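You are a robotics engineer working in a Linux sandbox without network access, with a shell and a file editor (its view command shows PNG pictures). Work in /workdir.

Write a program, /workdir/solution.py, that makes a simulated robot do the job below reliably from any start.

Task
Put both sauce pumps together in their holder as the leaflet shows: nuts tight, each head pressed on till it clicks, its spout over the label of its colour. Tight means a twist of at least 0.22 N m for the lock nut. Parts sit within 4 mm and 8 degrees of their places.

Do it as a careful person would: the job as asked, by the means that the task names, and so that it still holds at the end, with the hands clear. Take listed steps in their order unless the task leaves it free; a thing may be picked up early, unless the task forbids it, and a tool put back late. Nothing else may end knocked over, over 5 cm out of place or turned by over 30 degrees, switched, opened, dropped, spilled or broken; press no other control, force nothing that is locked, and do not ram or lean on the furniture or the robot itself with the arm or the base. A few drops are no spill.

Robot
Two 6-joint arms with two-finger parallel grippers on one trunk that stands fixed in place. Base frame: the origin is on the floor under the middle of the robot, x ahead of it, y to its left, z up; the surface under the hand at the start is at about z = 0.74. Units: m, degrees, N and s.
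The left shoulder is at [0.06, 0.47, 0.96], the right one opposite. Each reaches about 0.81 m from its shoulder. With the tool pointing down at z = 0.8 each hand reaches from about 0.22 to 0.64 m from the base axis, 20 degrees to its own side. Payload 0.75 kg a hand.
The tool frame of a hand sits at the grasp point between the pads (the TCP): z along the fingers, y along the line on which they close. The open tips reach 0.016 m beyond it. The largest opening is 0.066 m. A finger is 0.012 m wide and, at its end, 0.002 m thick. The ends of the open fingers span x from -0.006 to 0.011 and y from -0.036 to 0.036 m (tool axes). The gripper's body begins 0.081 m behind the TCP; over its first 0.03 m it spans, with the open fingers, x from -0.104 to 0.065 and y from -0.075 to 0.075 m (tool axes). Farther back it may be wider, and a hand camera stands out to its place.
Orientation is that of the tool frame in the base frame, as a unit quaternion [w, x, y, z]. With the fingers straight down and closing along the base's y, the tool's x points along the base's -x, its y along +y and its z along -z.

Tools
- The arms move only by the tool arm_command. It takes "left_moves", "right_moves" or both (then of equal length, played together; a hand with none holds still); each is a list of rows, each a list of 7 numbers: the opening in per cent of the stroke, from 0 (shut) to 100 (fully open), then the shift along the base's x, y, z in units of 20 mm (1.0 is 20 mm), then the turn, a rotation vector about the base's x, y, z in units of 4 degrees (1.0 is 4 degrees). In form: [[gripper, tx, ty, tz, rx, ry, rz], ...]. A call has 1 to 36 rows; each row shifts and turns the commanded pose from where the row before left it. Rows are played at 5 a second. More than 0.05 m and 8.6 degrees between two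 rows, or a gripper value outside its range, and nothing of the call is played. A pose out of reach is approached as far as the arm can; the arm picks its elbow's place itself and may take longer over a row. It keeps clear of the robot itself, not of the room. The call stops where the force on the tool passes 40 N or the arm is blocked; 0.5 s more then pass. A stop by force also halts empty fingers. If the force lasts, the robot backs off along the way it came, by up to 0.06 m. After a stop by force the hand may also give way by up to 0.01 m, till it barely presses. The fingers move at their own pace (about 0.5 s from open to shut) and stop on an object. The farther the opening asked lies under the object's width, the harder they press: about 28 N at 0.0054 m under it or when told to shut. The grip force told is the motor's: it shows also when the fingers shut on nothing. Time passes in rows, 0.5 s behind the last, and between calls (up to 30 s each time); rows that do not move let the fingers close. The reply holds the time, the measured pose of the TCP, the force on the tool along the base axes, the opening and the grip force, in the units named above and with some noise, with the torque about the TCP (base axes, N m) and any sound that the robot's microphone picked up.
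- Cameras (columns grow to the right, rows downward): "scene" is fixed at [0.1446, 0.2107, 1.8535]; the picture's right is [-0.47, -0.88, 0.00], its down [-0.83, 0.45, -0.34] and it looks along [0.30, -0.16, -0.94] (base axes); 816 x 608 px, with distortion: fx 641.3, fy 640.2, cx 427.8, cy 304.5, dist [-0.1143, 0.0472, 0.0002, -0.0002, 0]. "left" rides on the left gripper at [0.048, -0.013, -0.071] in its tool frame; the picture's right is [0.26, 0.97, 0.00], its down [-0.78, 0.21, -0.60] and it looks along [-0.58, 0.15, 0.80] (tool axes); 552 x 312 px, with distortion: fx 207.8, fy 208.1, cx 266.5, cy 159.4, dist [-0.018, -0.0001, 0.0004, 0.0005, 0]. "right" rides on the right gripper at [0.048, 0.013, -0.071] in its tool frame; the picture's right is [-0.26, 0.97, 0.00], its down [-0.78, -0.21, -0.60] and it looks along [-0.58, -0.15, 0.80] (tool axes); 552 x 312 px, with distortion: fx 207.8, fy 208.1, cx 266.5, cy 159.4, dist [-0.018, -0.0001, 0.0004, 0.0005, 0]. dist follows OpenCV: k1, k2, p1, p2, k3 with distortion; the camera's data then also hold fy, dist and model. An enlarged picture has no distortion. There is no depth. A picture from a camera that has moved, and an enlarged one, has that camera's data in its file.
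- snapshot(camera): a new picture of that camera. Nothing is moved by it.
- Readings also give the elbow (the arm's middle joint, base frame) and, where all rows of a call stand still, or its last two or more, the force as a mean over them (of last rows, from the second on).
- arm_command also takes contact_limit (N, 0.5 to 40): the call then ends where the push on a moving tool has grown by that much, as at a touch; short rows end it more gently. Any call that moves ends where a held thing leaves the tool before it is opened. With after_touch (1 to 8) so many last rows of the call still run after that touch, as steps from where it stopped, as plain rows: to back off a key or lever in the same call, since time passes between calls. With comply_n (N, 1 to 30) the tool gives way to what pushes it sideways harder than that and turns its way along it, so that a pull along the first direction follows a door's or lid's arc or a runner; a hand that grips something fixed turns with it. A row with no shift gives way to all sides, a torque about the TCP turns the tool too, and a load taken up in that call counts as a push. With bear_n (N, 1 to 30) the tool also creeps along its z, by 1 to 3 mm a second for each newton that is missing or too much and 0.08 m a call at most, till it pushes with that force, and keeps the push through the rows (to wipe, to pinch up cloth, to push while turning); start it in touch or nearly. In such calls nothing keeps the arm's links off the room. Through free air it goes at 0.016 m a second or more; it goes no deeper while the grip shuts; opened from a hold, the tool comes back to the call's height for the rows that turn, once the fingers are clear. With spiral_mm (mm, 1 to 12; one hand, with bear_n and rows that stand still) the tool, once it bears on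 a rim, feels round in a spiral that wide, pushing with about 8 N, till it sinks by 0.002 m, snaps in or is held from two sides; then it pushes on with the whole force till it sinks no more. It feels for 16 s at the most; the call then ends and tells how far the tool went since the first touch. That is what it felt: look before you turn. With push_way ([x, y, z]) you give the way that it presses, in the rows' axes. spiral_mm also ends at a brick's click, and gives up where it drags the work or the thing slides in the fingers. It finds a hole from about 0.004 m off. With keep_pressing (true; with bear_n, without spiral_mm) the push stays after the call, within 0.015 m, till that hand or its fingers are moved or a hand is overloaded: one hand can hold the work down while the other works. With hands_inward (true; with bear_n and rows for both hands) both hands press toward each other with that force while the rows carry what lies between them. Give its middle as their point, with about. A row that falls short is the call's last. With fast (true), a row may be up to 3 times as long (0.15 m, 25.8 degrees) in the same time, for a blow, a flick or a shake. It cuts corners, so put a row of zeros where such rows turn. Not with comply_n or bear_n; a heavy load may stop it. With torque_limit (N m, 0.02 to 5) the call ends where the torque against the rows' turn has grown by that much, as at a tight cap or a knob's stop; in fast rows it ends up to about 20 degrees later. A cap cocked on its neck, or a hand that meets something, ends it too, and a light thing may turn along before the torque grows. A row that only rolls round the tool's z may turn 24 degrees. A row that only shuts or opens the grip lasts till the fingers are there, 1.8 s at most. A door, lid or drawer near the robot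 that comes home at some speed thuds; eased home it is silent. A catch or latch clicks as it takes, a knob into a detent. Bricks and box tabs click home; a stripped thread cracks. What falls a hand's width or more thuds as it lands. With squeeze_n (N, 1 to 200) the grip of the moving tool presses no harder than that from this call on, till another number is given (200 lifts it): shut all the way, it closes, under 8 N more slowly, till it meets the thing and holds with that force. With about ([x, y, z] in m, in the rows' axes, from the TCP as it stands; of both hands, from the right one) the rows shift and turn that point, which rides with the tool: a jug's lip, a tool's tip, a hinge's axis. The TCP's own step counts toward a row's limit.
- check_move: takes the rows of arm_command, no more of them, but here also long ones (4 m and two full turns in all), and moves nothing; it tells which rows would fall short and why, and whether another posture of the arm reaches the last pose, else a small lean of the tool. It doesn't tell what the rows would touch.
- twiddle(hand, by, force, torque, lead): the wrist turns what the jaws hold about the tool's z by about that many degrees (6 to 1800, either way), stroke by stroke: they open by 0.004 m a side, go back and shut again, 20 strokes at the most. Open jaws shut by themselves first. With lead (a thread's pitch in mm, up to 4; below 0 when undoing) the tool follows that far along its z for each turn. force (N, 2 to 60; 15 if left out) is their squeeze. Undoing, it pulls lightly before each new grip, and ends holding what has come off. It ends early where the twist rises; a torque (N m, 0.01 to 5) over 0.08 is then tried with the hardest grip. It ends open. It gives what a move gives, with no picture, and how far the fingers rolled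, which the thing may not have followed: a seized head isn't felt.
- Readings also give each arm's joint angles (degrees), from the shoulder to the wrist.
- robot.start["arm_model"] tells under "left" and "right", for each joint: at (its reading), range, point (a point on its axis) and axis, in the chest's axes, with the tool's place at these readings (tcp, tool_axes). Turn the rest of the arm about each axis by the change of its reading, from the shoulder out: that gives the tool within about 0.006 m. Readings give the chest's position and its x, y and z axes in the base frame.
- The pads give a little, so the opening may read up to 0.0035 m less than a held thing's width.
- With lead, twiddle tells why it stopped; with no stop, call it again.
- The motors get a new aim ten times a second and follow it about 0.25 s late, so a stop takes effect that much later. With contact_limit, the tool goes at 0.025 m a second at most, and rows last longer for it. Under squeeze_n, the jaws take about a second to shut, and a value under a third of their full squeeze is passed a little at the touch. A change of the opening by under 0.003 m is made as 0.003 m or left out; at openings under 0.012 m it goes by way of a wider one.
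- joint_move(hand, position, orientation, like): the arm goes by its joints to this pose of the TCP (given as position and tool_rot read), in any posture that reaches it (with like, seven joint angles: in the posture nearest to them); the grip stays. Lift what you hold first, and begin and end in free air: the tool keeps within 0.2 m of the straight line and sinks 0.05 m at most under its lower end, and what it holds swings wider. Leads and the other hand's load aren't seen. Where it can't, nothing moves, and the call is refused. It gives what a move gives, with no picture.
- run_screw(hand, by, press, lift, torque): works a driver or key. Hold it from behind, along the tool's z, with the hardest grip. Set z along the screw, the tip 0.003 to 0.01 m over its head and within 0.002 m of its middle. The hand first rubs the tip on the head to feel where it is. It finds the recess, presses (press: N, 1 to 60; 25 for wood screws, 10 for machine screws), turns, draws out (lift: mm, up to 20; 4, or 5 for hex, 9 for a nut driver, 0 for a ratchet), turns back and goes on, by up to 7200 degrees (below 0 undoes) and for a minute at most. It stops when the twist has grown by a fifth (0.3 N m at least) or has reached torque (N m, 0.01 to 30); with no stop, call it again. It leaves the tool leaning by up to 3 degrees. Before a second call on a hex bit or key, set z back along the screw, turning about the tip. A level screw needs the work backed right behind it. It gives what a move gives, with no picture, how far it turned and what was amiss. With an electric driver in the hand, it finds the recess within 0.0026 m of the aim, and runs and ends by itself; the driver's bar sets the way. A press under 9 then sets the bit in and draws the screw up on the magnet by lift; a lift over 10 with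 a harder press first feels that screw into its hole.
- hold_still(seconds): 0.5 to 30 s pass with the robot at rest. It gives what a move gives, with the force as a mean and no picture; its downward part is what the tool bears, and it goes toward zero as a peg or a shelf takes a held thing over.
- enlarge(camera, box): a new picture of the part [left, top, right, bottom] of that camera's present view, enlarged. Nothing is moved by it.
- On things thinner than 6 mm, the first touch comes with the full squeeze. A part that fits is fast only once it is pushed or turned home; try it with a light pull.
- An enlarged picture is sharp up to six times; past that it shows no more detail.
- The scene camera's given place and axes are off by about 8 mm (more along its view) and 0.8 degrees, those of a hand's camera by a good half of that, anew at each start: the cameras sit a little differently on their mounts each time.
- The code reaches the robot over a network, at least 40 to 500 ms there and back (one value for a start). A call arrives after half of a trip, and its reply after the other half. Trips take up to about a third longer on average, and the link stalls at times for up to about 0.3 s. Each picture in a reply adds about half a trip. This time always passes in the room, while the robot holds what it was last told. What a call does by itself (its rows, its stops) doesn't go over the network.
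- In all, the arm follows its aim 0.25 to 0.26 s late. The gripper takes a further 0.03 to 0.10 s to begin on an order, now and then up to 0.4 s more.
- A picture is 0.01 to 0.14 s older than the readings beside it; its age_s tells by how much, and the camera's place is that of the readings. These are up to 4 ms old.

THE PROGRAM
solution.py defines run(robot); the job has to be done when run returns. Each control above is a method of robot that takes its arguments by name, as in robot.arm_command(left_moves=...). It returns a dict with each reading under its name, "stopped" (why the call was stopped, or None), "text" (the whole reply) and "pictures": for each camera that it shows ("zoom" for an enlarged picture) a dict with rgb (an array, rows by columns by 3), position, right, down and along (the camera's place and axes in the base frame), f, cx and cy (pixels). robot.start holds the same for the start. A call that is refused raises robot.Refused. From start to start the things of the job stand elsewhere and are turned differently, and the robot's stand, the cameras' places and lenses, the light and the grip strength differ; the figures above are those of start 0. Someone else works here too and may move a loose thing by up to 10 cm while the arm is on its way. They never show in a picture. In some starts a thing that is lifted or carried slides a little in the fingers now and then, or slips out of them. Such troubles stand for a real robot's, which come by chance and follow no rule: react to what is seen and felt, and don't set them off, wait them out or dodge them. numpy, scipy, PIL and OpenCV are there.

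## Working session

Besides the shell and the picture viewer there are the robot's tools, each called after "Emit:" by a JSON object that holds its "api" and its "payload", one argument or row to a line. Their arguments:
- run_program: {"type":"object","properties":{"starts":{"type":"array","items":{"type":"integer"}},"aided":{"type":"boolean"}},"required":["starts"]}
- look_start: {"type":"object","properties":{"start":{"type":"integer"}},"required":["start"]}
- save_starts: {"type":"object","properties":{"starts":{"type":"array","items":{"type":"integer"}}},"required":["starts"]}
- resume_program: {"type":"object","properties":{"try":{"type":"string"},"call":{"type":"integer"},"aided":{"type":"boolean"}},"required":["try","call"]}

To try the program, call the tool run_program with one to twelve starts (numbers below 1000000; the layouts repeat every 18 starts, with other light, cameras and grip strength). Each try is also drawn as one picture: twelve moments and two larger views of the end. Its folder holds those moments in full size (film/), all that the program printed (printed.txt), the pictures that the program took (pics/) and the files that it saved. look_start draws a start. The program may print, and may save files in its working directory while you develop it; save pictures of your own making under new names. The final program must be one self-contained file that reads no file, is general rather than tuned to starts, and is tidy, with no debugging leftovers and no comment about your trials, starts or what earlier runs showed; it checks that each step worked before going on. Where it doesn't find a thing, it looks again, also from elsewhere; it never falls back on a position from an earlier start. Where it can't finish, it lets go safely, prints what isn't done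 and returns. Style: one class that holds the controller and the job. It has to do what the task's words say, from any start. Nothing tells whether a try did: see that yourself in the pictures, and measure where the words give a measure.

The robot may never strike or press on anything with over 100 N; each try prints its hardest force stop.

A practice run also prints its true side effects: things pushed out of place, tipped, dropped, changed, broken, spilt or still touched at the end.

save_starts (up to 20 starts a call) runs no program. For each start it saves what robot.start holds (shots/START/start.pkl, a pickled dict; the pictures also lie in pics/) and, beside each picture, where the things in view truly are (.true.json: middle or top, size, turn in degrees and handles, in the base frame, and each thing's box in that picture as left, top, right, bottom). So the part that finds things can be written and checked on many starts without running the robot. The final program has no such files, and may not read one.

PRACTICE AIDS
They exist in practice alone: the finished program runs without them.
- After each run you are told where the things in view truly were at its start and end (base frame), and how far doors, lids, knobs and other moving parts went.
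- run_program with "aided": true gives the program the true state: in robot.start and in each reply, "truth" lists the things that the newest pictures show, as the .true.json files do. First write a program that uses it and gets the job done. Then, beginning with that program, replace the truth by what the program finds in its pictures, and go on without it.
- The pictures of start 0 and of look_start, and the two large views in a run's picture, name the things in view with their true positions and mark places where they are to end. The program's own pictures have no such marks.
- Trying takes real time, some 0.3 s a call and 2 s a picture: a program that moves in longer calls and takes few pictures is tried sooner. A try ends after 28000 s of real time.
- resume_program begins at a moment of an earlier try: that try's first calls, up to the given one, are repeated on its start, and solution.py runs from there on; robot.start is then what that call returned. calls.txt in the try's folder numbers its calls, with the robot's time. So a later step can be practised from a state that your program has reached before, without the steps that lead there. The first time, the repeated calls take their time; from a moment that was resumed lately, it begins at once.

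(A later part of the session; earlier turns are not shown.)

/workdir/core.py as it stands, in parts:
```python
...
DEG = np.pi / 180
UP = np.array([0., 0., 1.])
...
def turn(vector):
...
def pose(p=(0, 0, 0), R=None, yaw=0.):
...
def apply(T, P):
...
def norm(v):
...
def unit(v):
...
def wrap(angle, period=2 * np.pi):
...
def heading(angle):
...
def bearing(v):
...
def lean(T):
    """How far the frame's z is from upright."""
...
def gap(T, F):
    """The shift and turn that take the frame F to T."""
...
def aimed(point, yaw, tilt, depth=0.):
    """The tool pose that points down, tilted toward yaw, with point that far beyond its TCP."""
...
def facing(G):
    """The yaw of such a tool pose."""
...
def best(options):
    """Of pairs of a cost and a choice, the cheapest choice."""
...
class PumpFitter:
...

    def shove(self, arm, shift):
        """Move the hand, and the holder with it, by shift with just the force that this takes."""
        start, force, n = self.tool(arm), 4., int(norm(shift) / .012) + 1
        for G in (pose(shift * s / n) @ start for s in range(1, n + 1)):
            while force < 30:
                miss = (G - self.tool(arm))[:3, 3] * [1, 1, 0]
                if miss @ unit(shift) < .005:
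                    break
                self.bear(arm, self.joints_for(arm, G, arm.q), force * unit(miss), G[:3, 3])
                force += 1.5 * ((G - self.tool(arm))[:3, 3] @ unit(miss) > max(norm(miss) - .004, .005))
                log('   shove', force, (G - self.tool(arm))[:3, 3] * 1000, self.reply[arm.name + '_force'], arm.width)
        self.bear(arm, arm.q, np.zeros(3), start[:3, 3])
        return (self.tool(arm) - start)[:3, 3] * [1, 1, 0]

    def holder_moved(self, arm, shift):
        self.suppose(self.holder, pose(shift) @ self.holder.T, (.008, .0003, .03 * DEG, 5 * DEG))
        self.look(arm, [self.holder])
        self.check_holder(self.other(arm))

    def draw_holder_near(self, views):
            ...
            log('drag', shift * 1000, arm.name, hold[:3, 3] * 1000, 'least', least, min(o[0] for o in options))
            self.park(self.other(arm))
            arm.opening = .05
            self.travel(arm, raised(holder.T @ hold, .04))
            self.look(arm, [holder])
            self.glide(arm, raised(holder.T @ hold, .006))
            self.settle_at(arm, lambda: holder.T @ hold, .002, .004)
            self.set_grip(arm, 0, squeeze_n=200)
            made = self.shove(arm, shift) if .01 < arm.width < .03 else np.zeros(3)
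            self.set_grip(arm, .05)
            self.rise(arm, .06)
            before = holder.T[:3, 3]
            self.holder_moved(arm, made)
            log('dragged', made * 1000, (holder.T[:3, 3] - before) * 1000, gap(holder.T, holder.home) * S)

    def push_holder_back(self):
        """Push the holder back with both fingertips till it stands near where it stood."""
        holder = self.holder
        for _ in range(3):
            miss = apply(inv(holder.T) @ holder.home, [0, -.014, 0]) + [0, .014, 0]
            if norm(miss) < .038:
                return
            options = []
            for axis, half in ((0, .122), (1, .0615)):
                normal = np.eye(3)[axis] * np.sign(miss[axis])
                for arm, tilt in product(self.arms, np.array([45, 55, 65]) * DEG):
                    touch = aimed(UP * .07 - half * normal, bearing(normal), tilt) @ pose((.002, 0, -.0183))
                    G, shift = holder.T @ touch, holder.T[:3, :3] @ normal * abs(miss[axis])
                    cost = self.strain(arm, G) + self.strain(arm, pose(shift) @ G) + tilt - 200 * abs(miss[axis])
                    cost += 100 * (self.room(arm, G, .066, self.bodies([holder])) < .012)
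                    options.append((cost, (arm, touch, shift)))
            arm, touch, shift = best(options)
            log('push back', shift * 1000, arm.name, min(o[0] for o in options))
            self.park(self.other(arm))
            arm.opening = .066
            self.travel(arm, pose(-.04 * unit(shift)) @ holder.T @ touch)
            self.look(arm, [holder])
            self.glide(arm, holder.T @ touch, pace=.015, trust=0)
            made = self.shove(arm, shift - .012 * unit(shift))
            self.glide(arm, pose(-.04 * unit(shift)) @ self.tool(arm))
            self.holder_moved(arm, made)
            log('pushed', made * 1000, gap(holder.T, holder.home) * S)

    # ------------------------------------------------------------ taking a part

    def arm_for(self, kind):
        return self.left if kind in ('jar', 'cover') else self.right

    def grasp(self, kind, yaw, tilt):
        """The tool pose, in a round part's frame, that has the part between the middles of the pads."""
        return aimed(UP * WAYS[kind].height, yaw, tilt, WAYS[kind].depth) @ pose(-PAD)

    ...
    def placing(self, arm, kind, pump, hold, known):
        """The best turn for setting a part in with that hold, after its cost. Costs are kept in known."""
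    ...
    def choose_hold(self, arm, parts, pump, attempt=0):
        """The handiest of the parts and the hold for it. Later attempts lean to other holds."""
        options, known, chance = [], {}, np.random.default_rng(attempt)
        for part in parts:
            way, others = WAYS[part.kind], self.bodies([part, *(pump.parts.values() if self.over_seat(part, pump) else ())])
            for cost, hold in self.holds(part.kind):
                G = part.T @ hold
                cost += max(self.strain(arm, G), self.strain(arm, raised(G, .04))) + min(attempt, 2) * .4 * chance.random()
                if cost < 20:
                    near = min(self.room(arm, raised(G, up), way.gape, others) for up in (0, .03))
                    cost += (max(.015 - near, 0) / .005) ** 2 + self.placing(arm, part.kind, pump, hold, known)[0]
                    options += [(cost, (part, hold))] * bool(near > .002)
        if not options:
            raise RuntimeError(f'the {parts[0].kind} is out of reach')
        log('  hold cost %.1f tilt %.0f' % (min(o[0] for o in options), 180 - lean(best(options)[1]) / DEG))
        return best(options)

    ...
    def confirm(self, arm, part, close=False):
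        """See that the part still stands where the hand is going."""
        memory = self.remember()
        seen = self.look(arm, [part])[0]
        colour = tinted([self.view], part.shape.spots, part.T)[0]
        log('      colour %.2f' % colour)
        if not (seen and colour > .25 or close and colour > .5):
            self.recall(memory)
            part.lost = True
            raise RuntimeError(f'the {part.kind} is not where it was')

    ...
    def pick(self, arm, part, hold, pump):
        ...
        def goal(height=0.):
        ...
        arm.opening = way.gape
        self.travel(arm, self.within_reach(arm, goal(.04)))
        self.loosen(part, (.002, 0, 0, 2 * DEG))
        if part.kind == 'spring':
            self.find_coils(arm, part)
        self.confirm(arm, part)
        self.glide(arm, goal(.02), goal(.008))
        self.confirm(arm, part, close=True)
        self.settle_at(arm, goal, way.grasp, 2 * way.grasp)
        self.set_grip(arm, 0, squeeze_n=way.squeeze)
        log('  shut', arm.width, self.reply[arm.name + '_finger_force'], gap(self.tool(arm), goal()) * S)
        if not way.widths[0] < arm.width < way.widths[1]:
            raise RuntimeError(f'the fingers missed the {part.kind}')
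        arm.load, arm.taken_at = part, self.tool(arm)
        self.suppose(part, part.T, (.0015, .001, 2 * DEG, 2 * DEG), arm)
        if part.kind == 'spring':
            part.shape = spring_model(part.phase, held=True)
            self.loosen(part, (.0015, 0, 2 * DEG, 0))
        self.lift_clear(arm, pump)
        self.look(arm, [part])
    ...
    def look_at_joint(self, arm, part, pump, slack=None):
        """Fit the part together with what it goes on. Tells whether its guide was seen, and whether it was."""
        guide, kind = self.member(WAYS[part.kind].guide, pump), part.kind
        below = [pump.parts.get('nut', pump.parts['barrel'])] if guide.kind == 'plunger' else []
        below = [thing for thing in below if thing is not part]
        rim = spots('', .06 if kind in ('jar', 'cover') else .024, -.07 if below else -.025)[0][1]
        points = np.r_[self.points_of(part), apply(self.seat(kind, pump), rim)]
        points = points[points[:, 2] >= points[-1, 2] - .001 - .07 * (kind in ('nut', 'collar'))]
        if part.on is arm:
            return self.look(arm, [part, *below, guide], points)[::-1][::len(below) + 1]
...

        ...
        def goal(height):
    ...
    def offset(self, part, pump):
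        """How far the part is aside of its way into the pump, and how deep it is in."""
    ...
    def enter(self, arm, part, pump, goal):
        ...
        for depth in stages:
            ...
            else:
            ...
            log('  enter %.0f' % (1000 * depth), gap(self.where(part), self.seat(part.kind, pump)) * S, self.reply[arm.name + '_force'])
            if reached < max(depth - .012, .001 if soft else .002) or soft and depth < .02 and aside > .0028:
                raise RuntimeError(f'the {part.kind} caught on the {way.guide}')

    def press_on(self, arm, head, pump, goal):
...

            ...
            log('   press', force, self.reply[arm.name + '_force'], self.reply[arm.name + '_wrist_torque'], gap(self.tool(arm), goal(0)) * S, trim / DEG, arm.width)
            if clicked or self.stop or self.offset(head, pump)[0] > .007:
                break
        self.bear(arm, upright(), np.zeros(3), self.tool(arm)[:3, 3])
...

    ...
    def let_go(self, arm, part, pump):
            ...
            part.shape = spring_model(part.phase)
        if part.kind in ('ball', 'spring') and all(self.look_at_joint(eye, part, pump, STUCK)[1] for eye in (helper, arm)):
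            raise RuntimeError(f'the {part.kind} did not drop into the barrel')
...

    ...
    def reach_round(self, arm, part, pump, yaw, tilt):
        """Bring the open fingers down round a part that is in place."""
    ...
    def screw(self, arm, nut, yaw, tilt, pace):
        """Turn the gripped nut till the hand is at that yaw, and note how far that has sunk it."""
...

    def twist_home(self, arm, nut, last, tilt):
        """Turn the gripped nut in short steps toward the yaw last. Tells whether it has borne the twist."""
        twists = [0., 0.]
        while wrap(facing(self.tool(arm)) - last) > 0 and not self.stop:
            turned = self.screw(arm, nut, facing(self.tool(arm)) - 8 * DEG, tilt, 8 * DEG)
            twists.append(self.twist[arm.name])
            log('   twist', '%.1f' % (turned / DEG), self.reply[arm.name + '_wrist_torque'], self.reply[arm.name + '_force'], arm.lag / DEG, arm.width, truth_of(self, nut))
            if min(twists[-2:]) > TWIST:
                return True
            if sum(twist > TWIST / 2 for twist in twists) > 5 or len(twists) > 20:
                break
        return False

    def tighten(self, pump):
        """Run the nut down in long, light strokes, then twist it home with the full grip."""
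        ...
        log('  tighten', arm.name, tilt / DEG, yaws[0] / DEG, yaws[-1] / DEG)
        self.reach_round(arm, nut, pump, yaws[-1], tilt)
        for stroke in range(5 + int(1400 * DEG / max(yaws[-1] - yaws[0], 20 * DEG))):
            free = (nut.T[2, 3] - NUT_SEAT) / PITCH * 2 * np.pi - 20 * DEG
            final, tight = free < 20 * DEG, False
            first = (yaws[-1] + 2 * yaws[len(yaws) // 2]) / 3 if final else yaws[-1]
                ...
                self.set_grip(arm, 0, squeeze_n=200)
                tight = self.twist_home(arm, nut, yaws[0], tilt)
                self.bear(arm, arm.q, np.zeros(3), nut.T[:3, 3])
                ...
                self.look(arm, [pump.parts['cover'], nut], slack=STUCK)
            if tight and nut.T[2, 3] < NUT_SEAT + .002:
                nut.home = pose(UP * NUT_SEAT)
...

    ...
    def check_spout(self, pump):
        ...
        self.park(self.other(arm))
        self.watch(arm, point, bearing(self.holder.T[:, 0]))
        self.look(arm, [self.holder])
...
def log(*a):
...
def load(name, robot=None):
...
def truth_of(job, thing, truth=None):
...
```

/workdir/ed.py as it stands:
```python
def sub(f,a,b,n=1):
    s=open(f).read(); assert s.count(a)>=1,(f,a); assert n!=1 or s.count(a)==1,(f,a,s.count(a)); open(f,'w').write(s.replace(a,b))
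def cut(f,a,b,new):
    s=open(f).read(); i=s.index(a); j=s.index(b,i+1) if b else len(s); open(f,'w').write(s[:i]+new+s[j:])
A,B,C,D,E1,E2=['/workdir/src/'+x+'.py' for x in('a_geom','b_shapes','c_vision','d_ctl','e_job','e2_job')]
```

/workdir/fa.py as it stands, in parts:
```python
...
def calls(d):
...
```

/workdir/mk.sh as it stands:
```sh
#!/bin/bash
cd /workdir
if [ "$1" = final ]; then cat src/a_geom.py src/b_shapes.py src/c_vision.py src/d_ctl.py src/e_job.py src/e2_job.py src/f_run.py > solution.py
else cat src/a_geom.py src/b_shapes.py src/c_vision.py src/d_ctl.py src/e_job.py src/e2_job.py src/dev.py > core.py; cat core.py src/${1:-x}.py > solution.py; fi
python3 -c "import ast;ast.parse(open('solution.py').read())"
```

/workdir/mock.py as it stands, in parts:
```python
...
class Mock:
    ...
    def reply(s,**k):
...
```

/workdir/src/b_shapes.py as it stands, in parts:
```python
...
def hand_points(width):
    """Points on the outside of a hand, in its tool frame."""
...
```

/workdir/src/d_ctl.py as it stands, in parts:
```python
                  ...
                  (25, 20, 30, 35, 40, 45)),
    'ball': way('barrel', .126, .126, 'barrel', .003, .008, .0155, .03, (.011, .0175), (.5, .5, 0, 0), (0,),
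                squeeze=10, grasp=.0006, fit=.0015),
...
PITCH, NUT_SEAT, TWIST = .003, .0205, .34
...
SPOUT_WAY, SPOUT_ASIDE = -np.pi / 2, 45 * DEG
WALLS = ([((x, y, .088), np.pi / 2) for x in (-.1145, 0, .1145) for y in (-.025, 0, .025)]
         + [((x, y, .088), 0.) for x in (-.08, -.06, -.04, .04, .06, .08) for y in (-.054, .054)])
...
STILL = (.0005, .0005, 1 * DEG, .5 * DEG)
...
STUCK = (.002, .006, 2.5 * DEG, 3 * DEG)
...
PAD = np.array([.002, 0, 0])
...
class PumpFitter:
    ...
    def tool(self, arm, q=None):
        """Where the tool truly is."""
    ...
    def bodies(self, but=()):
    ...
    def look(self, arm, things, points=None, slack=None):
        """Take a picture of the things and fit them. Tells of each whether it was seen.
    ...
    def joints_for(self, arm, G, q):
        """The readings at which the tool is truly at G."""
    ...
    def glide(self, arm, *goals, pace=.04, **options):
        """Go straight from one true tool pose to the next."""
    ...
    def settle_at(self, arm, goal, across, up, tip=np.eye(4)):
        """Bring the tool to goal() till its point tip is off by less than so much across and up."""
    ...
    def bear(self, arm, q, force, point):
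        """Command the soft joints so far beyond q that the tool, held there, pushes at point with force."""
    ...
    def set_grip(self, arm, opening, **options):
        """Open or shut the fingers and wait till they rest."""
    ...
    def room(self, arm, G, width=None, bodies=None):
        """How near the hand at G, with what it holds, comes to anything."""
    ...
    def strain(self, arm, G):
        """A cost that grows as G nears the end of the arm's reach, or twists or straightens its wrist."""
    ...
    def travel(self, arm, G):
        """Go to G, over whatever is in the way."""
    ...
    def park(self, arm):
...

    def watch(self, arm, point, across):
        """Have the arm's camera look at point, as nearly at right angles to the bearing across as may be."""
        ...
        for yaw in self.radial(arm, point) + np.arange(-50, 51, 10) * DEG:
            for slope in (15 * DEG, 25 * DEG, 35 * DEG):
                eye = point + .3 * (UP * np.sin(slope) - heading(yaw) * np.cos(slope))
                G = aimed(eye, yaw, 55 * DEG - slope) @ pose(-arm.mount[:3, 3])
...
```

View /workdir/v/a.png

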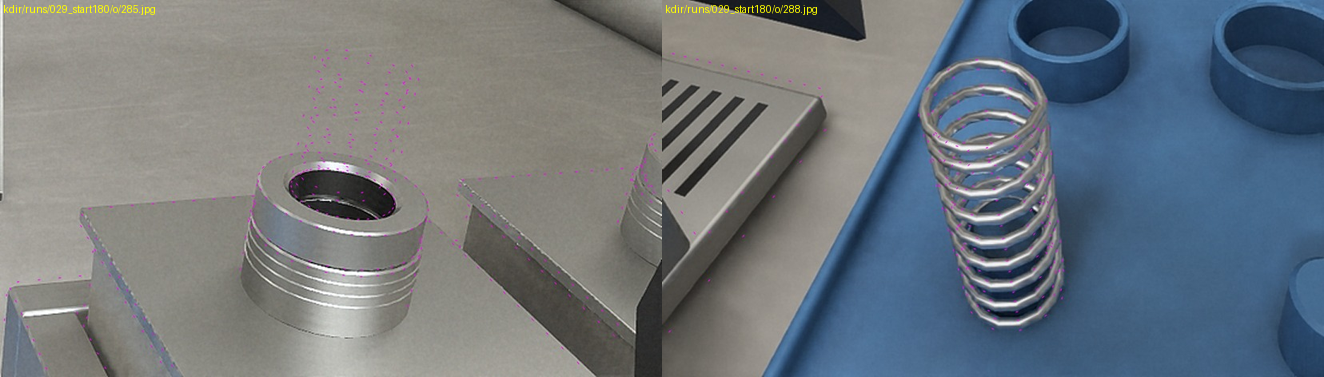

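```bash
cd /workdir; cp -r src old/src_029b; cat > /tmp/e.py <<'E'
from ed import *
# shove and push back
cut(E2,"    def shove(self, arm, shift):","    def holder_moved(",'''    def shove(self, arms, shift, lift=0.):
        """Move the hands, and the holder with them, by shift with just the force that this takes."""
        starts, way = [self.tool(arm) for arm in arms], unit(shift)
        forces, made = np.full(len(arms), 2 / len(arms)), np.zeros((len(arms), 3))
        for _ in range(40):
            ahead = min((made @ way).min() + .01, norm(shift))
            for arm, start, force in zip(arms, starts, forces):
                G = pose(ahead * way) @ start
                self.bear(arm, self.joints_for(arm, G, arm.q), force * way + lift * UP, G[:3, 3])
            made = np.array([(self.tool(arm) - start)[:3, 3] for arm, start in zip(arms, starts)])
            forces += 80 * (ahead - made @ way)
            log('   shove', forces, made.ravel() * 1000, [self.reply[arm.name + '_force'] for arm in arms])
            if (made @ way).min() > norm(shift) - .005 or forces.sum() > 20 or self.stop:
                break
        for arm in arms:
            self.bear(arm, arm.q, np.zeros(3), self.tool(arm)[:3, 3])
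        return made.mean(0) * [1, 1, 0]

''')
sub(E2,"made = self.shove(arm, shift) if .01","made = self.shove([arm], shift, lift=4) if .01")
cut(E2,"    def push_holder_back(self):","    # ------------------------------------------------------------ taking a part",'''    def touch_for(self, arm, shift):
        """The tool pose, in the holder's frame, for pushing it by shift with shut fingers on the arm's own side."""
        way, others, options = self.holder.T[:3, :3].T @ unit(shift), self.bodies([self.holder]), []
        outward = np.cross(UP, way) * arm.side
        for point, inward in FACES:
            squarely = heading(inward) @ way
            for swerve, tilt in product(np.arange(-50, 51, 10) * DEG, np.array([45, 55, 65]) * DEG):
                touch = aimed(point, inward + swerve, tilt, .0183) @ pose(-PAD)
                if squarely > .6 and (apply(touch, hand_points(0.)) @ outward).min() > .008:
                    G = self.holder.T @ touch
                    cost = self.strain(arm, G) + self.strain(arm, pose(shift) @ G) + tilt - 6 * squarely
                    cost += ((point @ outward - .07) / .04) ** 2 + 100 * (self.room(arm, G, 0., others) < .015)
                    options += [(cost, touch)] * bool(cost < 50)
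        if not options:
            raise RuntimeError('the holder cannot be pushed back')
        log('  touch', arm.name, best(options)[:3, 3] * 1000, min(o[0] for o in options))
        return best(options)

    def push_holder_back(self):
        """Push the holder with both hands till it stands near where it stood."""
        holder = self.holder
        for _ in range(3):
            shift = (apply(holder.home, HOLDER_MIDDLE) - apply(holder.T, HOLDER_MIDDLE)) * [1, 1, 0]
            if norm(shift) < .035:
                return
            log('push back', shift * 1000)
            back, touches = -unit(shift), [self.touch_for(arm, shift) for arm in self.arms]
            for arm in self.arms:
                self.park(arm)
            for arm, touch in zip(self.arms, touches):
                arm.opening = .066
                self.travel(arm, pose(.035 * back) @ holder.T @ touch)
                self.look(arm, [holder])
                arm.opening = 0
                self.glide(arm, pose(.002 * back) @ holder.T @ touch, pace=.01, trust=0)
            made = self.shove(self.arms, shift + .005 * back)
            for arm in self.arms:
                self.glide(arm, pose(.035 * back) @ self.tool(arm))
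                self.set_grip(arm, .066)
            self.holder_moved(self.right, made)
            log('pushed', made * 1000, gap(holder.T, holder.home) * S)
        raise RuntimeError('the holder could not be pushed back')

''')
sub(D,"WALLS = (",'''HOLDER_MIDDLE = (0, -.014, 0)
FACES = ([(np.array([x, -.0615 * side, .07]), side * np.pi / 2) for x in np.arange(-.1, .11, .02) for side in (-1, 1)]
         + [(np.array([-.122 * side, y, .07]), (1 - side) * np.pi / 2) for y in (-.048, -.024, 0, .024, .048) for side in (-1, 1)])
WALLS = (''')
# ball
sub(E2,'''        self.settle_at(arm, goal, way.grasp, 2 * way.grasp)
        self.set_grip(arm, 0, squeeze_n=way.squeeze)
        log('  shut', arm.width, self.reply[arm.name + '_finger_force'], gap(self.tool(arm), goal()) * S)
''','''        higher = 0.
        for _ in range(4):
            self.settle_at(arm, lambda: goal(higher), way.grasp, 2 * way.grasp)
            self.set_grip(arm, 0, squeeze_n=way.squeeze)
            log('  shut', arm.width, self.reply[arm.name + '_finger_force'], gap(self.tool(arm), goal()) * S)
            on_its_cup = part.kind == 'ball' and arm.width > way.widths[1]
            if not on_its_cup:
                break
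            higher = gap(self.tool(arm), goal())[2] + .0016
            self.set_grip(arm, way.gape)
''')
sub(E2,'''                    cost += (max(.015 - near, 0) / .005) ** 2 + self.placing(arm, part.kind, pump, hold, known)[0]
''','''                    cost += (max(.015 - near, 0) / .005) ** 2
                    cost += self.placing(arm, part.kind, pump, hold, known)[0] if part.kind != 'ball' else 0
''')
sub(E2,"if not (seen and colour > .25 or close and colour > .5):","if not (seen or colour > .5 if close else seen and colour > .25):")
sub(E2,"all(self.look_at_joint(eye, part, pump, STUCK)[1] for eye in (helper, arm)):","all(self.look_at_joint(eye, part, pump, STILL)[1] for eye in (helper, arm)):")
# head
sub(E2,'''            if reached < max(depth - .012, .001 if soft else .002) or soft and depth < .02 and aside > .0028:
''','''            least = max(depth - .012, -.001 if 'head' in part.kind else .001 if soft else .002)
            if reached < least or soft and depth < .02 and aside > .0028:
''')
sub(E2,'''            if clicked or self.stop or self.offset(head, pump)[0] > .007:
''','''            aside, depth = self.offset(head, pump)
            if clicked or self.stop or aside > .007 or force > 12 and depth < .003:
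''')
# cover: the holder in the view
sub(E2,'''        below = [pump.parts.get('nut', pump.parts['barrel'])] if guide.kind == 'plunger' else []
        below = [thing for thing in below if thing is not part]
''','''        below = [pump.parts.get('nut', pump.parts['barrel'])] if guide.kind == 'plunger' else [self.holder] * (kind == 'cover')
        below = [thing for thing in below if thing is not part]
''')
sub(E2,"-.07 if below else -.025)","-.07 if guide.kind == 'plunger' and below else -.025)")
# spout seen from above
sub(D,"def watch(self, arm, point, across):","def watch(self, arm, point, across, slopes=(15, 25, 35), distance=.3):")
sub(D,'''            for slope in (15 * DEG, 25 * DEG, 35 * DEG):
                eye = point + .3 * (UP''','''            for slope in np.array(slopes) * DEG:
                eye = point + distance * (UP''')
sub(E2,"self.watch(arm, point, bearing(self.holder.T[:, 0]))","self.watch(arm, point, bearing(self.holder.T[:, 0]), (45, 55), .18)")
# twist
cut(E2,"    def twist_home(","    def tighten(",'''    def twist_home(self, arm, nut, last, tilt):
        """Turn the gripped nut in short steps toward the yaw last, till it bears the twist. Gives the twists felt."""
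        twists = [0.]
        while wrap(facing(self.tool(arm)) - last) > 0 and not self.stop and len(twists) < 20:
            turned = self.screw(arm, nut, facing(self.tool(arm)) - 8 * DEG, tilt, 8 * DEG)
            twists.append(self.twist[arm.name])
            log('   twist', '%.1f' % (turned / DEG), self.reply[arm.name + '_wrist_torque'], self.reply[arm.name + '_force'], arm.lag / DEG, arm.width, truth_of(self, nut))
            if min(twists[-2:]) > TWIST or sum(twist > TWIST / 2 for twist in twists) > 5:
                break
        return np.array(twists)

''')
sub(E2,"        self.reach_round(arm, nut, pump, yaws[-1], tilt)\n","        self.reach_round(arm, nut, pump, yaws[-1], tilt)\n        twists = np.zeros(2)\n")
sub(E2,"final, tight = free < 20 * DEG, False","final = free < 20 * DEG")
sub(E2,"tight = self.twist_home(arm, nut, yaws[0], tilt)","twists = np.r_[twists, self.twist_home(arm, nut, yaws[0], tilt)]")
sub(E2,"            if tight and nut.T[2, 3]","            tight = twists[-2:].min() > TWIST or (twists > .85 * TWIST).sum() > 7\n            if tight and nut.T[2, 3]")
E
python3 /tmp/e.py 2>&1 || PYTHONPATH=. python3 /tmp/e.py; ./mk.sh; cat mock.py
```

```text
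# kinematic stand-in for the robot: checks the planning code for slips of the pen, reach and joint ranges
import core, json, glob
from core import *
core.save=lambda *a: None
core.mark=lambda job,name: V and print('==',name,'%.0f'%job.robot.t,'cpu %.0f'%time.process_time())
V='-v' in sys.argv
core.log=(lambda *a: print(*a)) if V else (lambda *a: print('  ',*a) if any(k in str(a[0]) for k in('TROUBLE','drag','push back','tighten','turn head')) else None)
core.log_look=lambda *a: None
core.log_reply=lambda job,r: setattr(job,"reply",r)
LO=np.array([-175,-104,2,-175,-105,-175])*DEG; HI=np.array([175,70,178,175,126,175])*DEG
class Mock:
    Refused=ZeroDivisionError
    def __init__(s,start): s.start=start; s.t=0; s.n=0; s.turned=0; s.far=0; s.near=9; s.bad=set(); s.hands=9
    def bind(s,job):
        s.job=job; s.q={a.name:a.q.copy() for a in job.arms}; s.cmd={a.name:command(a,a.q) for a in job.arms}; s.w={a.name:.066 for a in job.arms}
    def reply(s,**k):
        r={'t':s.t,'stopped':None,'text':'t: 0'}
        for a in s.job.arms:
            T=chain(a,s.q[a.name])[0]; x,y,z,w=Rotation.from_matrix(T[:3,:3]).as_quat(); j=np.zeros(7); j[JOINTS]=s.q[a.name]/DEG
            r.update({a.name+'_position':T[:3,3],a.name+'_tool_rot':[w,x,y,z],a.name+'_joint angles':j,a.name+'_grip_width':s.w[a.name],a.name+'_force':0,a.name+'_finger_force':0,a.name+'_wrist_torque':[0,0,.5*(s.turned>1085*DEG)]})
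        r.update(k); return r
    def arm_command(s,left_moves=None,right_moves=None,torque_limit=None,**k):
        a=s.job.left if left_moves else s.job.right; rows=np.array(left_moves or right_moves); s.n+=1; s.t+=.2*len(rows)+.8
        assert len(rows)<=36 and norm(rows[:,1:4]).max()<=2.5 and norm(rows[:,4:]).max()<=2.15
        fn=[f.name for f in traceback.extract_stack()]; y0=facing(s.cmd[a.name]); out={}
        for r in rows:
            s.cmd[a.name]=about(s.cmd[a.name][:3,3],np.r_[r[1:4]*.02,r[4:]*4*DEG])@s.cmd[a.name]
            q=solve(a,s.cmd[a.name],s.q[a.name])
            if 'bear' in fn: continue
            far=norm(gap(chain(a,q)[0],s.cmd[a.name])); q=q+DROOP*loads(a,q+DROOP*loads(a,q)/STIFFNESS)/STIFFNESS
            s.q[a.name]=q; T=chain(a,q)[0]; s.far=max(s.far,stretch(a,T))
            if (q<LO).any() or (q>HI).any() or far>1e-3: s.bad.add((fn[-5],fn[-4],a.name,tuple(np.where((q<LO)|(q>HI))[0])))
            if abs(q[4])<s.near: s.near=abs(q[4]); s.nearat=(a.name,fn[-6:-3],np.round(T[:3,3],2))
            s.roll=max(getattr(s,'roll',0),abs(q[3])); s.spin=max(getattr(s,'spin',0),abs(q[5]))
        if 'shove' in fn:
            f=sys._getframe(2); s.q[a.name]=f.f_locals['q']
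        b=s.job.other(a); d=min(norm(apply(s.job.tool(a),[0,0,-u])-apply(s.job.tool(b),[0,0,-v])) for u in(0,.1,.2) for v in(0,.1,.2))
        if d<s.hands: s.hands=d; s.handsat=fn[-6:-3]
        g=rows[-1,0]*.00066; P=s.job.tool(a)[:3,3]
        if 'press_on' in fn: out['text']='heard: snap'
        elif 'draw_holder_near' in fn: s.w[a.name]=max(g,.014)
        elif a.load is None or g>s.w[a.name]:
            near=[(norm(apply(s.job.where(t),UP*WAYS[t.kind].height)-P),np.mean(WAYS[t.kind].widths)) for t in s.job.things if t.kind in WAYS]+[(9,0)]
            s.w[a.name]=max(g,min(near)[1] if min(near)[0]<.06 else 0)
            if 'let_go' in fn: out['text']='heard: thud'; s.turned=0
        if 'screw' in fn: s.turned+=wrap(y0-facing(s.cmd[a.name]))
        return s.reply(**out)
for n in [int(x) for x in sys.argv[1:] if x[0]!='-']:
    start=pickle.load(open('shots/%d/start.pkl'%n,'rb')); rob=Mock(start); job=PumpFitter(rob); rob.bind(job); t0=time.process_time()
    TR={}
    for f in glob.glob('shots/%d/pics/*.true.json'%n):
        d=json.load(open(f)); d=d if isinstance(d,list) else d.get('things',d)
        for t in d: TR.setdefault(t['name'],{})[tuple(t['centre'])]=t
    b=np.array(max(TR['pump barrel'],key=lambda c:c[1]))[:2]-(.535,-.191)
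    FIX={'nut':[(.45,-.313),(.45,-.393)],'ball':[(.39,-.191),(.39,-.256)],'collar':[(.315,-.191),(.315,-.256)],'spring':[(.46,-.191),(.46,-.256)],'barrel':[(.535,-.191),(.535,-.256)],'red head':[(.372,-.322)],'yellow head':[(.33,-.45)]}
    def find_all():
        for a in job.arms: job.park(a)
        job.survey(job.arms)
        job.holder=job.new_thing('holder'); h=list(TR[NAMES['holder']].values())[0]
        job.suppose(job.holder,pose([*h['centre'][:2],.74],yaw=h['yaw']*DEG)@pose((0,.027,0)),NUDGE); job.holder.home=job.holder.T; job.parts={}
        for k in SEARCH_ORDER:
            job.parts[k]=[]
            L=[(np.array(c)+b,180 if k=='red head' else n*47) for c in FIX[k]] if k in FIX else [(t['centre'][:2],t['yaw']) for t in TR[NAMES[k]].values()]
            for c,y in L:
                t=job.new_thing(k); job.suppose(t,pose([*c,.745],yaw=y*DEG),NUDGE); job.parts[k].append(t)
        job.pumps=[Record(x=x,colour=c,parts={}) for x,c in((-.06,'red'),(.06,'yellow'))]
        return []
    def tinted(views,sp,T,shifts=np.zeros((1,3))):
        if sp and sp[0][0]=='blue': return ((shifts[:,1]<-.156+b[1])&(shifts[:,0]>.27+b[0])).astype(float)
        return np.ones(len(shifts))
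    core.tinted=tinted; job.find_all=find_all; job.photograph=lambda *a: setattr(rob,'t',rob.t+1.2)
    job.sight=lambda view,thing,*a: 0. if thing.kind in('spring','ball') and thing.on is None and job.over_seat(thing,job.pumps[0])+job.over_seat(thing,job.pumps[1]) else .9
    job.measure=lambda *a: None
    print('layout',n); job.work()
    print('   t %.0f calls %d cpu %.0f stretch %.3f minpitch %.0f hands %.3f'%(rob.t,rob.n,time.process_time()-t0,rob.far,rob.near/DEG,rob.hands),rob.nearat,'roll %.0f spin %.0f'%(rob.roll/DEG,rob.spin/DEG),rob.bad or '')
```

```bash
cd /workdir; sed -i "s/'push back','tighten'/'push back','touch','tighten'/" mock.py; (python3 mock.py 1 3 4 11 > /tmp/m1.txt 2>&1 &) ; python3 mock.py 12 15 17 0 > /tmp/m2.txt 2>&1; sleep 15; grep -hv "turn head\|tighten" /tmp/m1.txt /tmp/m2.txt | cut -c1-250
```

```text
layout 1
   drag [-120.  -16.    0.] right [-41.69  54.    91.63] least 0.012 0.17326932164110898
   dragged [-118.95  -15.86   -0.  ] [-118.95  -15.86    0.  ] [-118.95  -15.86    0.      0.      0.      0.  ]
   push back [118.95  15.86   0.  ]
Stopped because the holder cannot be pushed back. Not done: the last check of the spouts.
   t 1530 calls 432 cpu 24 stretch 0.598 minpitch 17 hands 0.196 ('left', ['pick', 'settle_at', 'approach'], array([0.4 , 0.34, 0.77])) roll 79 spin 150 
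layout 3
   drag [-32. -16.   0.] left [-114.5     1.69   91.63] least 0.012 -1.7154537614832976
   dragged [-32. -16.  -0.] [-32. -16.   0.] [-32. -16.   0.   0.   0.   0.]
   push back [32. 16.  0.]
Stopped because the holder cannot be pushed back. Not done: the last check of the spouts.
   t 1530 calls 441 cpu 24 stretch 0.598 minpitch 17 hands 0.156 ('left', ['pick', 'settle_at', 'approach'], array([0.37, 0.33, 0.77])) roll 83 spin 152 
layout 4
   drag [-32. -24.   0.] left [-41.69 -54.    91.63] least 0.012 -0.2543161012522408
   dragged [-32. -24.  -0.] [-32. -24.   0.] [-32. -24.   0.   0.   0.   0.]
   push back [32. 24.  0.]
Stopped because the holder cannot be pushed back. Not done: the last check of the spouts.
   t 1518 calls 436 cpu 21 stretch 0.598 minpitch 17 hands 0.195 ('right', ['pick', 'settle_at', 'approach'], array([ 0.49, -0.27,  0.76])) roll 87 spin 145 
layout 11
   drag [-88. -40.   0.] left [ 38.31 -54.    91.63] least 0.012 1.0921111875270375
   dragged [-88. -40.  -0.] [-88. -40.   0.] [-88. -40.   0.   0.   0.   0.]
   TROUBLE the ball is out of reach
   TROUBLE the ball is out of reach
   TROUBLE the ball is out of reach
   TROUBLE the ball is out of reach
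   TROUBLE the ball is out of reach
   TROUBLE the ball is out of reach
Stopped because the ball is out of reach. Not done: ball of the yellow pump, spring of the red pump, spring of the yellow pump, plunger of the red pump, plunger of the yellow pump, nut of the red pump, nut of the yellow pump, collar of the red pump, 
   t 508 calls 151 cpu 7 stretch 0.603 minpitch 20 hands 0.154 ('left', ['pick', 'settle_at', 'approach'], array([0.37, 0.46, 0.77])) roll 71 spin 117 
layout 12
   drag [-72. -24.   0.] left [-114.5     1.69   91.63] least 0.012 -1.252170119700629
   dragged [-72. -24.  -0.] [-72. -24.   0.] [-72. -24.   0.   0.   0.   0.]
   push back [72. 24.  0.]
Stopped because the holder cannot be pushed back. Not done: the last check of the spouts.
   t 1561 calls 453 cpu 24 stretch 0.598 minpitch 17 hands 0.153 ('left', ['pick', 'settle_at', 'approach'], array([0.38, 0.43, 0.77])) roll 89 spin 163 
layout 15
   drag [-56. -24.   0.] right [-41.69  54.    91.63] least 0.012 -0.14856550416349934
   dragged [-55.15 -23.64  -0.  ] [-55.15 -23.64   0.  ] [-55.15 -23.64   0.     0.     0.     0.  ]
   TROUBLE the ball is out of reach
   TROUBLE the ball is out of reach
   TROUBLE the ball is out of reach
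   TROUBLE the ball is out of reach
   TROUBLE the ball is out of reach
   TROUBLE the ball is out of reach
Stopped because the ball is out of reach. Not done: ball of the red pump, spring of the red pump, spring of the yellow pump, plunger of the red pump, plunger of the yellow pump, nut of the red pump, nut of the yellow pump, collar of the red pump, col
   t 510 calls 148 cpu 8 stretch 0.603 minpitch 19 hands 0.156 ('left', ['pick', 'settle_at', 'approach'], array([0.39, 0.45, 0.77])) roll 68 spin 110 
layout 17
   drag [-56. -72.   0.] right [-62.83 -54.    90.83] least 0.012 0.7758728495186911
   dragged [-55.26 -71.04  -0.  ] [-55.26 -71.04   0.  ] [-55.26 -71.04   0.     0.     0.     0.  ]
   push back [55.26 71.04  0.  ]
     touch left [-137.74  -24.     79.55] -0.42975232780059364
     touch right [ 40.   -77.24  79.55] -0.583835736115223
Both pumps are put together.
   t 1724 calls 507 cpu 27 stretch 0.598 minpitch 17 hands 0.154 ('left', ['pick', 'settle_at', 'approach'], array([0.4 , 0.34, 0.77])) roll 90 spin 152 
layout 0
Both pumps are put together.
   t 1500 calls 415 cpu 20 stretch 0.598 minpitch 17 hands 0.155 ('left', ['pick', 'settle_at', 'approach'], array([0.36, 0.26, 0.77])) roll 87 spin 148 
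```

```bash
cd /workdir; python3 - <<'E'
from core import *
for tilt in (45,55,65,75):
    print(tilt,[round(1000*(apply(aimed((0,0,0),-s*DEG,tilt*DEG,.0183)@pose(-PAD),hand_points(0.))[:,1]).min()) for s in (20,30,40,50,60)])
E
python3 mock.py 11 -v 2>&1 | grep -B3 -A2 "TROUBLE" | head; python3 - <<'E'
import json,glob
for n in (11,15,0):
  for f in glob.glob('/workdir/shots/%d/pics/*.true.json'%n):
    d=json.load(open(f)); d=d if isinstance(d,list) else d.get('things',d)
    print(n,[(t['name'][-6:],t['centre'][:2]) for t in d if any(k in t['name'] for k in('barrel','ball','plunger'))])
E
```

```text
45 [-72, -67, -60, -52, -42]
55 [-63, -55, -44, -32, -20]
65 [-55, -42, -28, -14, -3]
75 [-47, -31, -13, -2, -2]
  shut 0.01425 0 [ 0.  0.  0.  0. -0.  0.]
  off [-0. -0. -0.  0.  0. -0.] change [0. 0. 0. 0. 0. 0.]
== ball_red 473 cpu 7
TROUBLE the ball is out of reach
TROUBLE the ball is out of reach
TROUBLE the ball is out of reach
TROUBLE the ball is out of reach
TROUBLE the ball is out of reach
TROUBLE the ball is out of reach
Stopped because the ball is out of reach. Not done: ball of the yellow pump, spring of the red pump, spring of the yellow pump, plunger of the red pump, plunger of the yellow pump, nut of the red pump, nut of the yellow pump, collar of the red pump, collar of the yellow pump, head of the red pump, head of the yellow pump.
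11 [('barrel', [0.585, -0.141]), ('lunger', [0.556, -0.284]), ('e ball', [0.44, -0.141]), ('barrel', [0.585, -0.206]), ('lunger', [0.611, -0.415]), ('e ball', [0.44, -0.206])]
11 [('barrel', [0.585, -0.141]), ('lunger', [0.556, -0.284]), ('e ball', [0.44, -0.141]), ('barrel', [0.585, -0.206]), ('lunger', [0.611, -0.415]), ('e ball', [0.44, -0.206])]
11 [('barrel', [0.585, -0.141]), ('lunger', [0.556, -0.284]), ('e ball', [0.44, -0.141]), ('barrel', [0.585, -0.206]), ('lunger', [0.611, -0.415]), ('e ball', [0.44, -0.206])]
15 [('barrel', [0.585, -0.141]), ('lunger', [0.616, -0.292]), ('e ball', [0.44, -0.141]), ('barrel', [0.585, -0.206]), ('lunger', [0.591, -0.421]), ('e ball', [0.44, -0.206])]
15 [('barrel', [0.585, -0.141]), ('lunger', [0.616, -0.292]), ('e ball', [0.44, -0.141]), ('barrel', [0.585, -0.206]), ('lunger', [0.591, -0.421]), ('e ball', [0.44, -0.206])]
15 [('barrel', [0.585, -0.141]), ('lunger', [0.616, -0.292]), ('e ball', [0.44, -0.141]), ('barrel', [0.585, -0.206]), ('lunger', [0.591, -0.421]), ('e ball', [0.44, -0.206])]
0 [('barrel', [0.535, -0.191]), ('lunger', [0.535, -0.326]), ('e ball', [0.39, -0.191]), ('barrel', [0.535, -0.256]), ('lunger', [0.572, -0.416]), ('e ball', [0.39, -0.256])]
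0 [('barrel', [0.535, -0.191]), ('lunger', [0.535, -0.326]), ('e ball', [0.39, -0.191]), ('barrel', [0.535, -0.256]), ('lunger', [0.572, -0.416]), ('e ball', [0.39, -0.256])]
0 [('barrel', [0.535, -0.191]), ('lunger', [0.535, -0.326]), ('e ball', [0.39, -0.191]), ('barrel', [0.535, -0.256]), ('lunger', [0.572, -0.416]), ('e ball', [0.39, -0.256])]
```

```bash
cd /workdir; cat > /tmp/e.py <<'E'
from ed import *
cut(E2,"    def touch_for(self, arm, shift):","    def push_holder_back(self):",'''    def touch_for(self, arm, push):
        """The best tool pose, in the holder's frame, for pushing it with shut fingers on the arm's own side, after its cost."""
        way, others, options = self.holder.T[:3, :3].T @ unit(push), self.bodies([self.holder]), [(100, None)]
        outward = np.cross(UP, way) * arm.side
        for point, inward in FACES:
            squarely, aside = heading(inward) @ way, (point - HOLDER_MIDDLE) @ outward
            if squarely < .6 or aside < .012:
                continue
            for swerve, tilt in product(np.arange(-50, 51, 20) * DEG, np.array([50, 60, 70]) * DEG):
                touch = aimed(point, inward + swerve, tilt, .0183) @ pose(-PAD)
                if ((apply(touch, hand_points(0.)) - HOLDER_MIDDLE) @ outward).min() > .005:
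                    G = self.holder.T @ touch
                    cost = self.strain(arm, G) + self.strain(arm, pose(push) @ G) + tilt + 6 * (1 - squarely)
                    options.append((cost + ((aside - .07) / .04) ** 2 + 100 * (self.room(arm, G, 0., others) < .015), touch))
        return min(options, key=lambda option: option[0])

    def plan_push(self, shift):
        """The part of shift that the two hands can best push the holder by, and where they touch it."""
        options = []
        for aside in np.arange(-42, 43, 6) * DEG:
            push = turn(UP * aside) @ shift * np.cos(aside)
            costs, touches = zip(*[self.touch_for(arm, push) for arm in self.arms])
            if max(costs) < 50:
                options.append((sum(costs) + (norm(shift - push) / .015) ** 2, (push, touches)))
        if not options:
            raise RuntimeError('the holder cannot be pushed back')
        log('  touch', best(options)[0] * 1000, [T[:3, 3] * 1000 for T in best(options)[1]], min(o[0] for o in options))
        return best(options)

''')
sub(E2,"            back, touches = -unit(shift), [self.touch_for(arm, shift) for arm in self.arms]\n","            push, touches = self.plan_push(shift)\n            back = -unit(push)\n")
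sub(E2,"self.shove(self.arms, shift + .005 * back)","self.shove(self.arms, push)")
sub(D,"for y in (-.048, -.024, 0, .024, .048) for side","for y in (-.053, -.04, .04, .053) for side")
sub(D,"(.5, .5, 0, 0), (0,),","(.5, .5, 0, 0), (0, 10, 20),")
sub(E2,"cost += self.placing(arm, part.kind, pump, hold, known)[0] if part.kind != 'ball' else 0","cost += self.placing(arm, part.kind, pump, hold, known)[0] if part.kind != 'ball' else 8 * lean(-hold)")
E
PYTHONPATH=. python3 /tmp/e.py; ./mk.sh;  (python3 mock.py 1 3 4 11 > /tmp/m1.txt 2>&1 &) ; python3 mock.py 12 15 17 > /tmp/m2.txt 2>&1; sleep 25; grep -hv "turn head\|tighten" /tmp/m1.txt /tmp/m2.txt | cut -c1-250
```

```text
layout 1
   drag [-120.  -16.    0.] right [-41.69  54.    91.63] least 0.012 0.17326932164110898
   dragged [-118.95  -15.86   -0.  ] [-118.95  -15.86    0.  ] [-118.95  -15.86    0.      0.      0.      0.  ]
   push back [118.95  15.86   0.  ]
     touch [102.93  49.3    0.  ] [array([-2.58, 76.12, 80.88]), array([-133.03,   46.63,   83.3 ])] 54.941570277702375
   push back [ 19.74 -31.66   0.  ]
     touch [ 12.45 -34.31   0.  ] [array([133.03, -46.63,  83.3 ]), array([-7.42, 74.36, 80.88])] 9.579355692691047
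Both pumps are put together.
   t 1697 calls 490 cpu 27 stretch 0.606 minpitch 17 hands 0.120 ('left', ['pick', 'settle_at', 'approach'], array([0.4 , 0.34, 0.77])) roll 103 spin 150 {('travel', 'glide', 'right', (np.int64(1),)), ('push_holder_back', 'glide', 'right', (np.int64(
layout 3
   drag [-32. -16.   0.] left [-114.5     1.69   91.63] least 0.012 -1.7154537614832976
   dragged [-32. -16.  -0.] [-32. -16.   0.] [-32. -16.   0.   0.   0.   0.]
   push back [32. 16.  0.]
     touch [13.34 25.69  0.  ] [array([-133.03,  -46.63,   83.3 ]), array([ 37.13, -77.76,  78.14])] 11.750013486398654
Both pumps are put together.
   t 1604 calls 462 cpu 25 stretch 0.598 minpitch 17 hands 0.153 ('left', ['pick', 'settle_at', 'approach'], array([0.37, 0.33, 0.77])) roll 88 spin 152 
layout 4
   drag [-32. -24.   0.] left [-41.69 -54.    91.63] least 0.012 -0.2543161012522408
   dragged [-32. -24.  -0.] [-32. -24.   0.] [-32. -24.   0.   0.   0.   0.]
   push back [32. 24.  0.]
Stopped because the holder cannot be pushed back. Not done: the last check of the spouts.
   t 1518 calls 436 cpu 23 stretch 0.598 minpitch 17 hands 0.195 ('right', ['pick', 'settle_at', 'approach'], array([ 0.49, -0.27,  0.76])) roll 87 spin 145 
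layout 11
   drag [-88. -40.   0.] left [ 38.31 -54.    91.63] least 0.012 1.0921111875270375
   dragged [-88. -40.  -0.] [-88. -40.   0.] [-88. -40.   0.   0.   0.   0.]
   push back [88. 40.  0.]
     touch [67.84 62.04  0.  ] [array([-17.13, -77.76,  78.14]), array([134.54, -50.79,  83.3 ])] 14.589675977853124
Both pumps are put together.
   t 1631 calls 469 cpu 22 stretch 0.598 minpitch 18 hands 0.140 ('right', ['pick', 'settle_at', 'approach'], array([ 0.37, -0.4 ,  0.77])) roll 86 spin 139 
layout 12
   drag [-72. -24.   0.] left [-114.5     1.69   91.63] least 0.012 -1.252170119700629
   dragged [-72. -24.  -0.] [-72. -24.   0.] [-72. -24.   0.   0.   0.   0.]
   push back [72. 24.  0.]
     touch [ 58.54 -18.53   0.  ] [array([ 7.42, 74.36, 80.88]), array([-134.54,  -50.79,   83.3 ])] 20.363014238397817
   push back [14.8  42.11  0.  ]
     touch [19.01 40.11  0.  ] [array([-133.03,  -46.63,   83.3 ]), array([ -2.87, -77.76,  78.14])] 10.713685606774973
Both pumps are put together.
   t 1709 calls 501 cpu 27 stretch 0.598 minpitch 17 hands 0.118 ('left', ['pick', 'settle_at', 'approach'], array([0.38, 0.43, 0.77])) roll 94 spin 163 
layout 15
   drag [-56. -24.   0.] right [-41.69  54.    91.63] least 0.012 -0.14856550416349934
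   dragged [-55.15 -23.64  -0.  ] [-55.15 -23.64   0.  ] [-55.15 -23.64   0.     0.     0.     0.  ]
   push back [55.15 23.64  0.  ]
     touch [42.94 37.59  0.  ] [array([-2.58, 76.12, 80.88]), array([-134.54,  -55.21,   83.3 ])] 11.582723738707296
Both pumps are put together.
   t 1648 calls 470 cpu 25 stretch 0.598 minpitch 18 hands 0.156 ('right', ['pick', 'settle_at', 'approach'], array([ 0.41, -0.27,  0.77])) roll 81 spin 149 
layout 17
   drag [-56. -72.   0.] right [-62.83 -54.    90.83] least 0.012 0.7758728495186911
   dragged [-55.26 -71.04  -0.  ] [-55.26 -71.04   0.  ] [-55.26 -71.04   0.     0.     0.     0.  ]
   push back [55.26 71.04  0.  ]
     touch [55.26 71.04  0.  ] [array([-134.54,  -50.79,   83.3 ]), array([  2.87, -77.76,  78.14])] 11.130302432789604
Both pumps are put together.
   t 1724 calls 507 cpu 25 stretch 0.598 minpitch 17 hands 0.125 ('left', ['pick', 'settle_at', 'approach'], array([0.4 , 0.34, 0.77])) roll 90 spin 152 
```

```bash
cd /workdir; python3 - <<'E'
import fa, numpy as np
np.set_printoptions(precision=1, suppress=True, linewidth=200)
C=fa.calls('runs/029_start181')
k0=0
for n,k,kw,r,st in C:
    if 'push_holder_back' in st and k0<9:
        k0+=1
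        rows=np.array(kw.get('left_moves') or kw.get('right_moves'))
        print(n,st[-3:],list(kw),rows[:,1:].sum(0)*[20,20,20,4,4,4],r['left_position'],r['left_joint angles'],r['left_force'],'|',r['text'].split('\n')[0][:250])
print([c for c in C if c[0]==876][0][3]['text'])
E
```

```text
872 ['glide', 'follow', 'play'] ['left_moves'] [ -92.2   90.  -200.7   -6.5  -16.6   -4.7] [0.271, 0.0967, 0.823] [75.5, 21.5, 0.0, 125.5, -86.8, 33.7, 127.7] [-0.4, -0.5, 1.0] | t: 2073.0
874 ['glide', 'follow', 'play'] ['left_moves'] [ 39.6 -13.9  -4.4  -0.4  -1.    1.4] [0.2706, 0.0968, 0.8225] [75.5, 21.6, 0.0, 125.5, -86.9, 33.6, 127.7] [-0.8, 0.0, 1.4] | t: 2074.5
875 ['shove', 'bear', 'play'] ['left_moves'] [-17.5  13.2   8.    0.6  -0.3  -0.9] [0.2545, 0.1116, 0.8244] [77.6, 19.1, 0.0, 129.2, -85.8, 34.6, 127.8] [1.4, -2.9, -2.4] | t: 2076.6
876 ['shove', 'bear', 'play'] ['left_moves'] [-0.5 -3.6  2.2 -0.1 -0.5 -1. ] [0.2532, 0.1107, 0.8252] [77.8, 19.0, 0.0, 129.3, -86.1, 34.4, 127.1] [0.1, -0.4, -2.4] | t: 2078.6
877 ['shove', 'bear', 'play'] ['left_moves'] [ 4.4  1.1  1.6  0.  -0.5  0.2] [0.2554, 0.1102, 0.8266] [77.5, 18.9, 0.0, 129.3, -87.0, 34.5, 127.4] [0.3, -1.0, -2.4] | t: 2080.5
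878 ['shove', 'bear', 'play'] ['left_moves'] [ 2.5 -0.6  1.7 -0.  -0.5 -0.2] [0.257, 0.1105, 0.8274] [77.4, 18.9, 0.0, 129.2, -87.3, 34.7, 127.3] [0.0, -1.9, -2.3] | t: 2082.4
879 ['shove', 'bear', 'play'] ['left_moves'] [ 1.8 -1.2  1.8 -0.  -0.5 -0.4] [0.2607, 0.1096, 0.8298] [76.9, 18.7, 0.0, 129.2, -88.7, 34.7, 127.4] [0.5, -2.1, -2.0] | t: 2084.3
880 ['shove', 'bear', 'play'] ['left_moves'] [ 0.3 -2.5  1.9 -0.  -0.4 -0.7] [0.261, 0.1083, 0.831] [76.9, 18.7, 0.0, 129.2, -89.3, 34.8, 127.5] [0.5, -0.9, -0.5] | t: 2086.2
881 ['shove', 'bear', 'play'] ['left_moves'] [ 4.2  1.   1.6  0.  -0.5  0.1] [0.2645, 0.1088, 0.8324] [76.4, 18.6, 0.0, 129.2, -89.8, 34.8, 127.2] [-0.4, -1.6, -1.8] | t: 2088.1
t: 2078.6
left_position: [0.2532, 0.1107, 0.8252]
left_tool_rot: [0.369, 0.214, 0.902, -0.064]
left_force: [0.1, -0.4, -2.4]
left_mean force: [0.22, -1.69, -2.65]
left_wrist_torque: [0.02, -0.07, 0.09]
left_grip_width: 0.066
left_finger_force: 0.1
left_joint angles: [77.8, 19.0, 0.0, 129.3, -86.1, 34.4, 127.1]
left_elbow: [0.0931, 0.32, 1.2238]
right_position: [0.3347, -0.401, 1.0399]
right_tool_rot: [0.09, 0.034, 0.995, -0.008]
right_force: [-0.6, -0.4, 0.4]
right_mean force: [0.14, -0.04, 0.18]
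right_wrist_torque: [0.02, 0.05, -0.01]
right_grip_width: 0.0554
right_finger_force: 0.0
right_joint angles: [17.1, -20.5, 0.0, 115.3, -4.4, 75.7, 21.7]
right_elbow: [0.0131, -0.484, 1.2621]
left joints allow a turn about the tool's z of: [10.0, -40.0]
chest position: [-0.0, -0.0002, 0.9602]
chest axes: [[1.0, 0.0, 0.0], [0.0, 1.0, 0.0], [0.0, 0.0, 1.0]]
```

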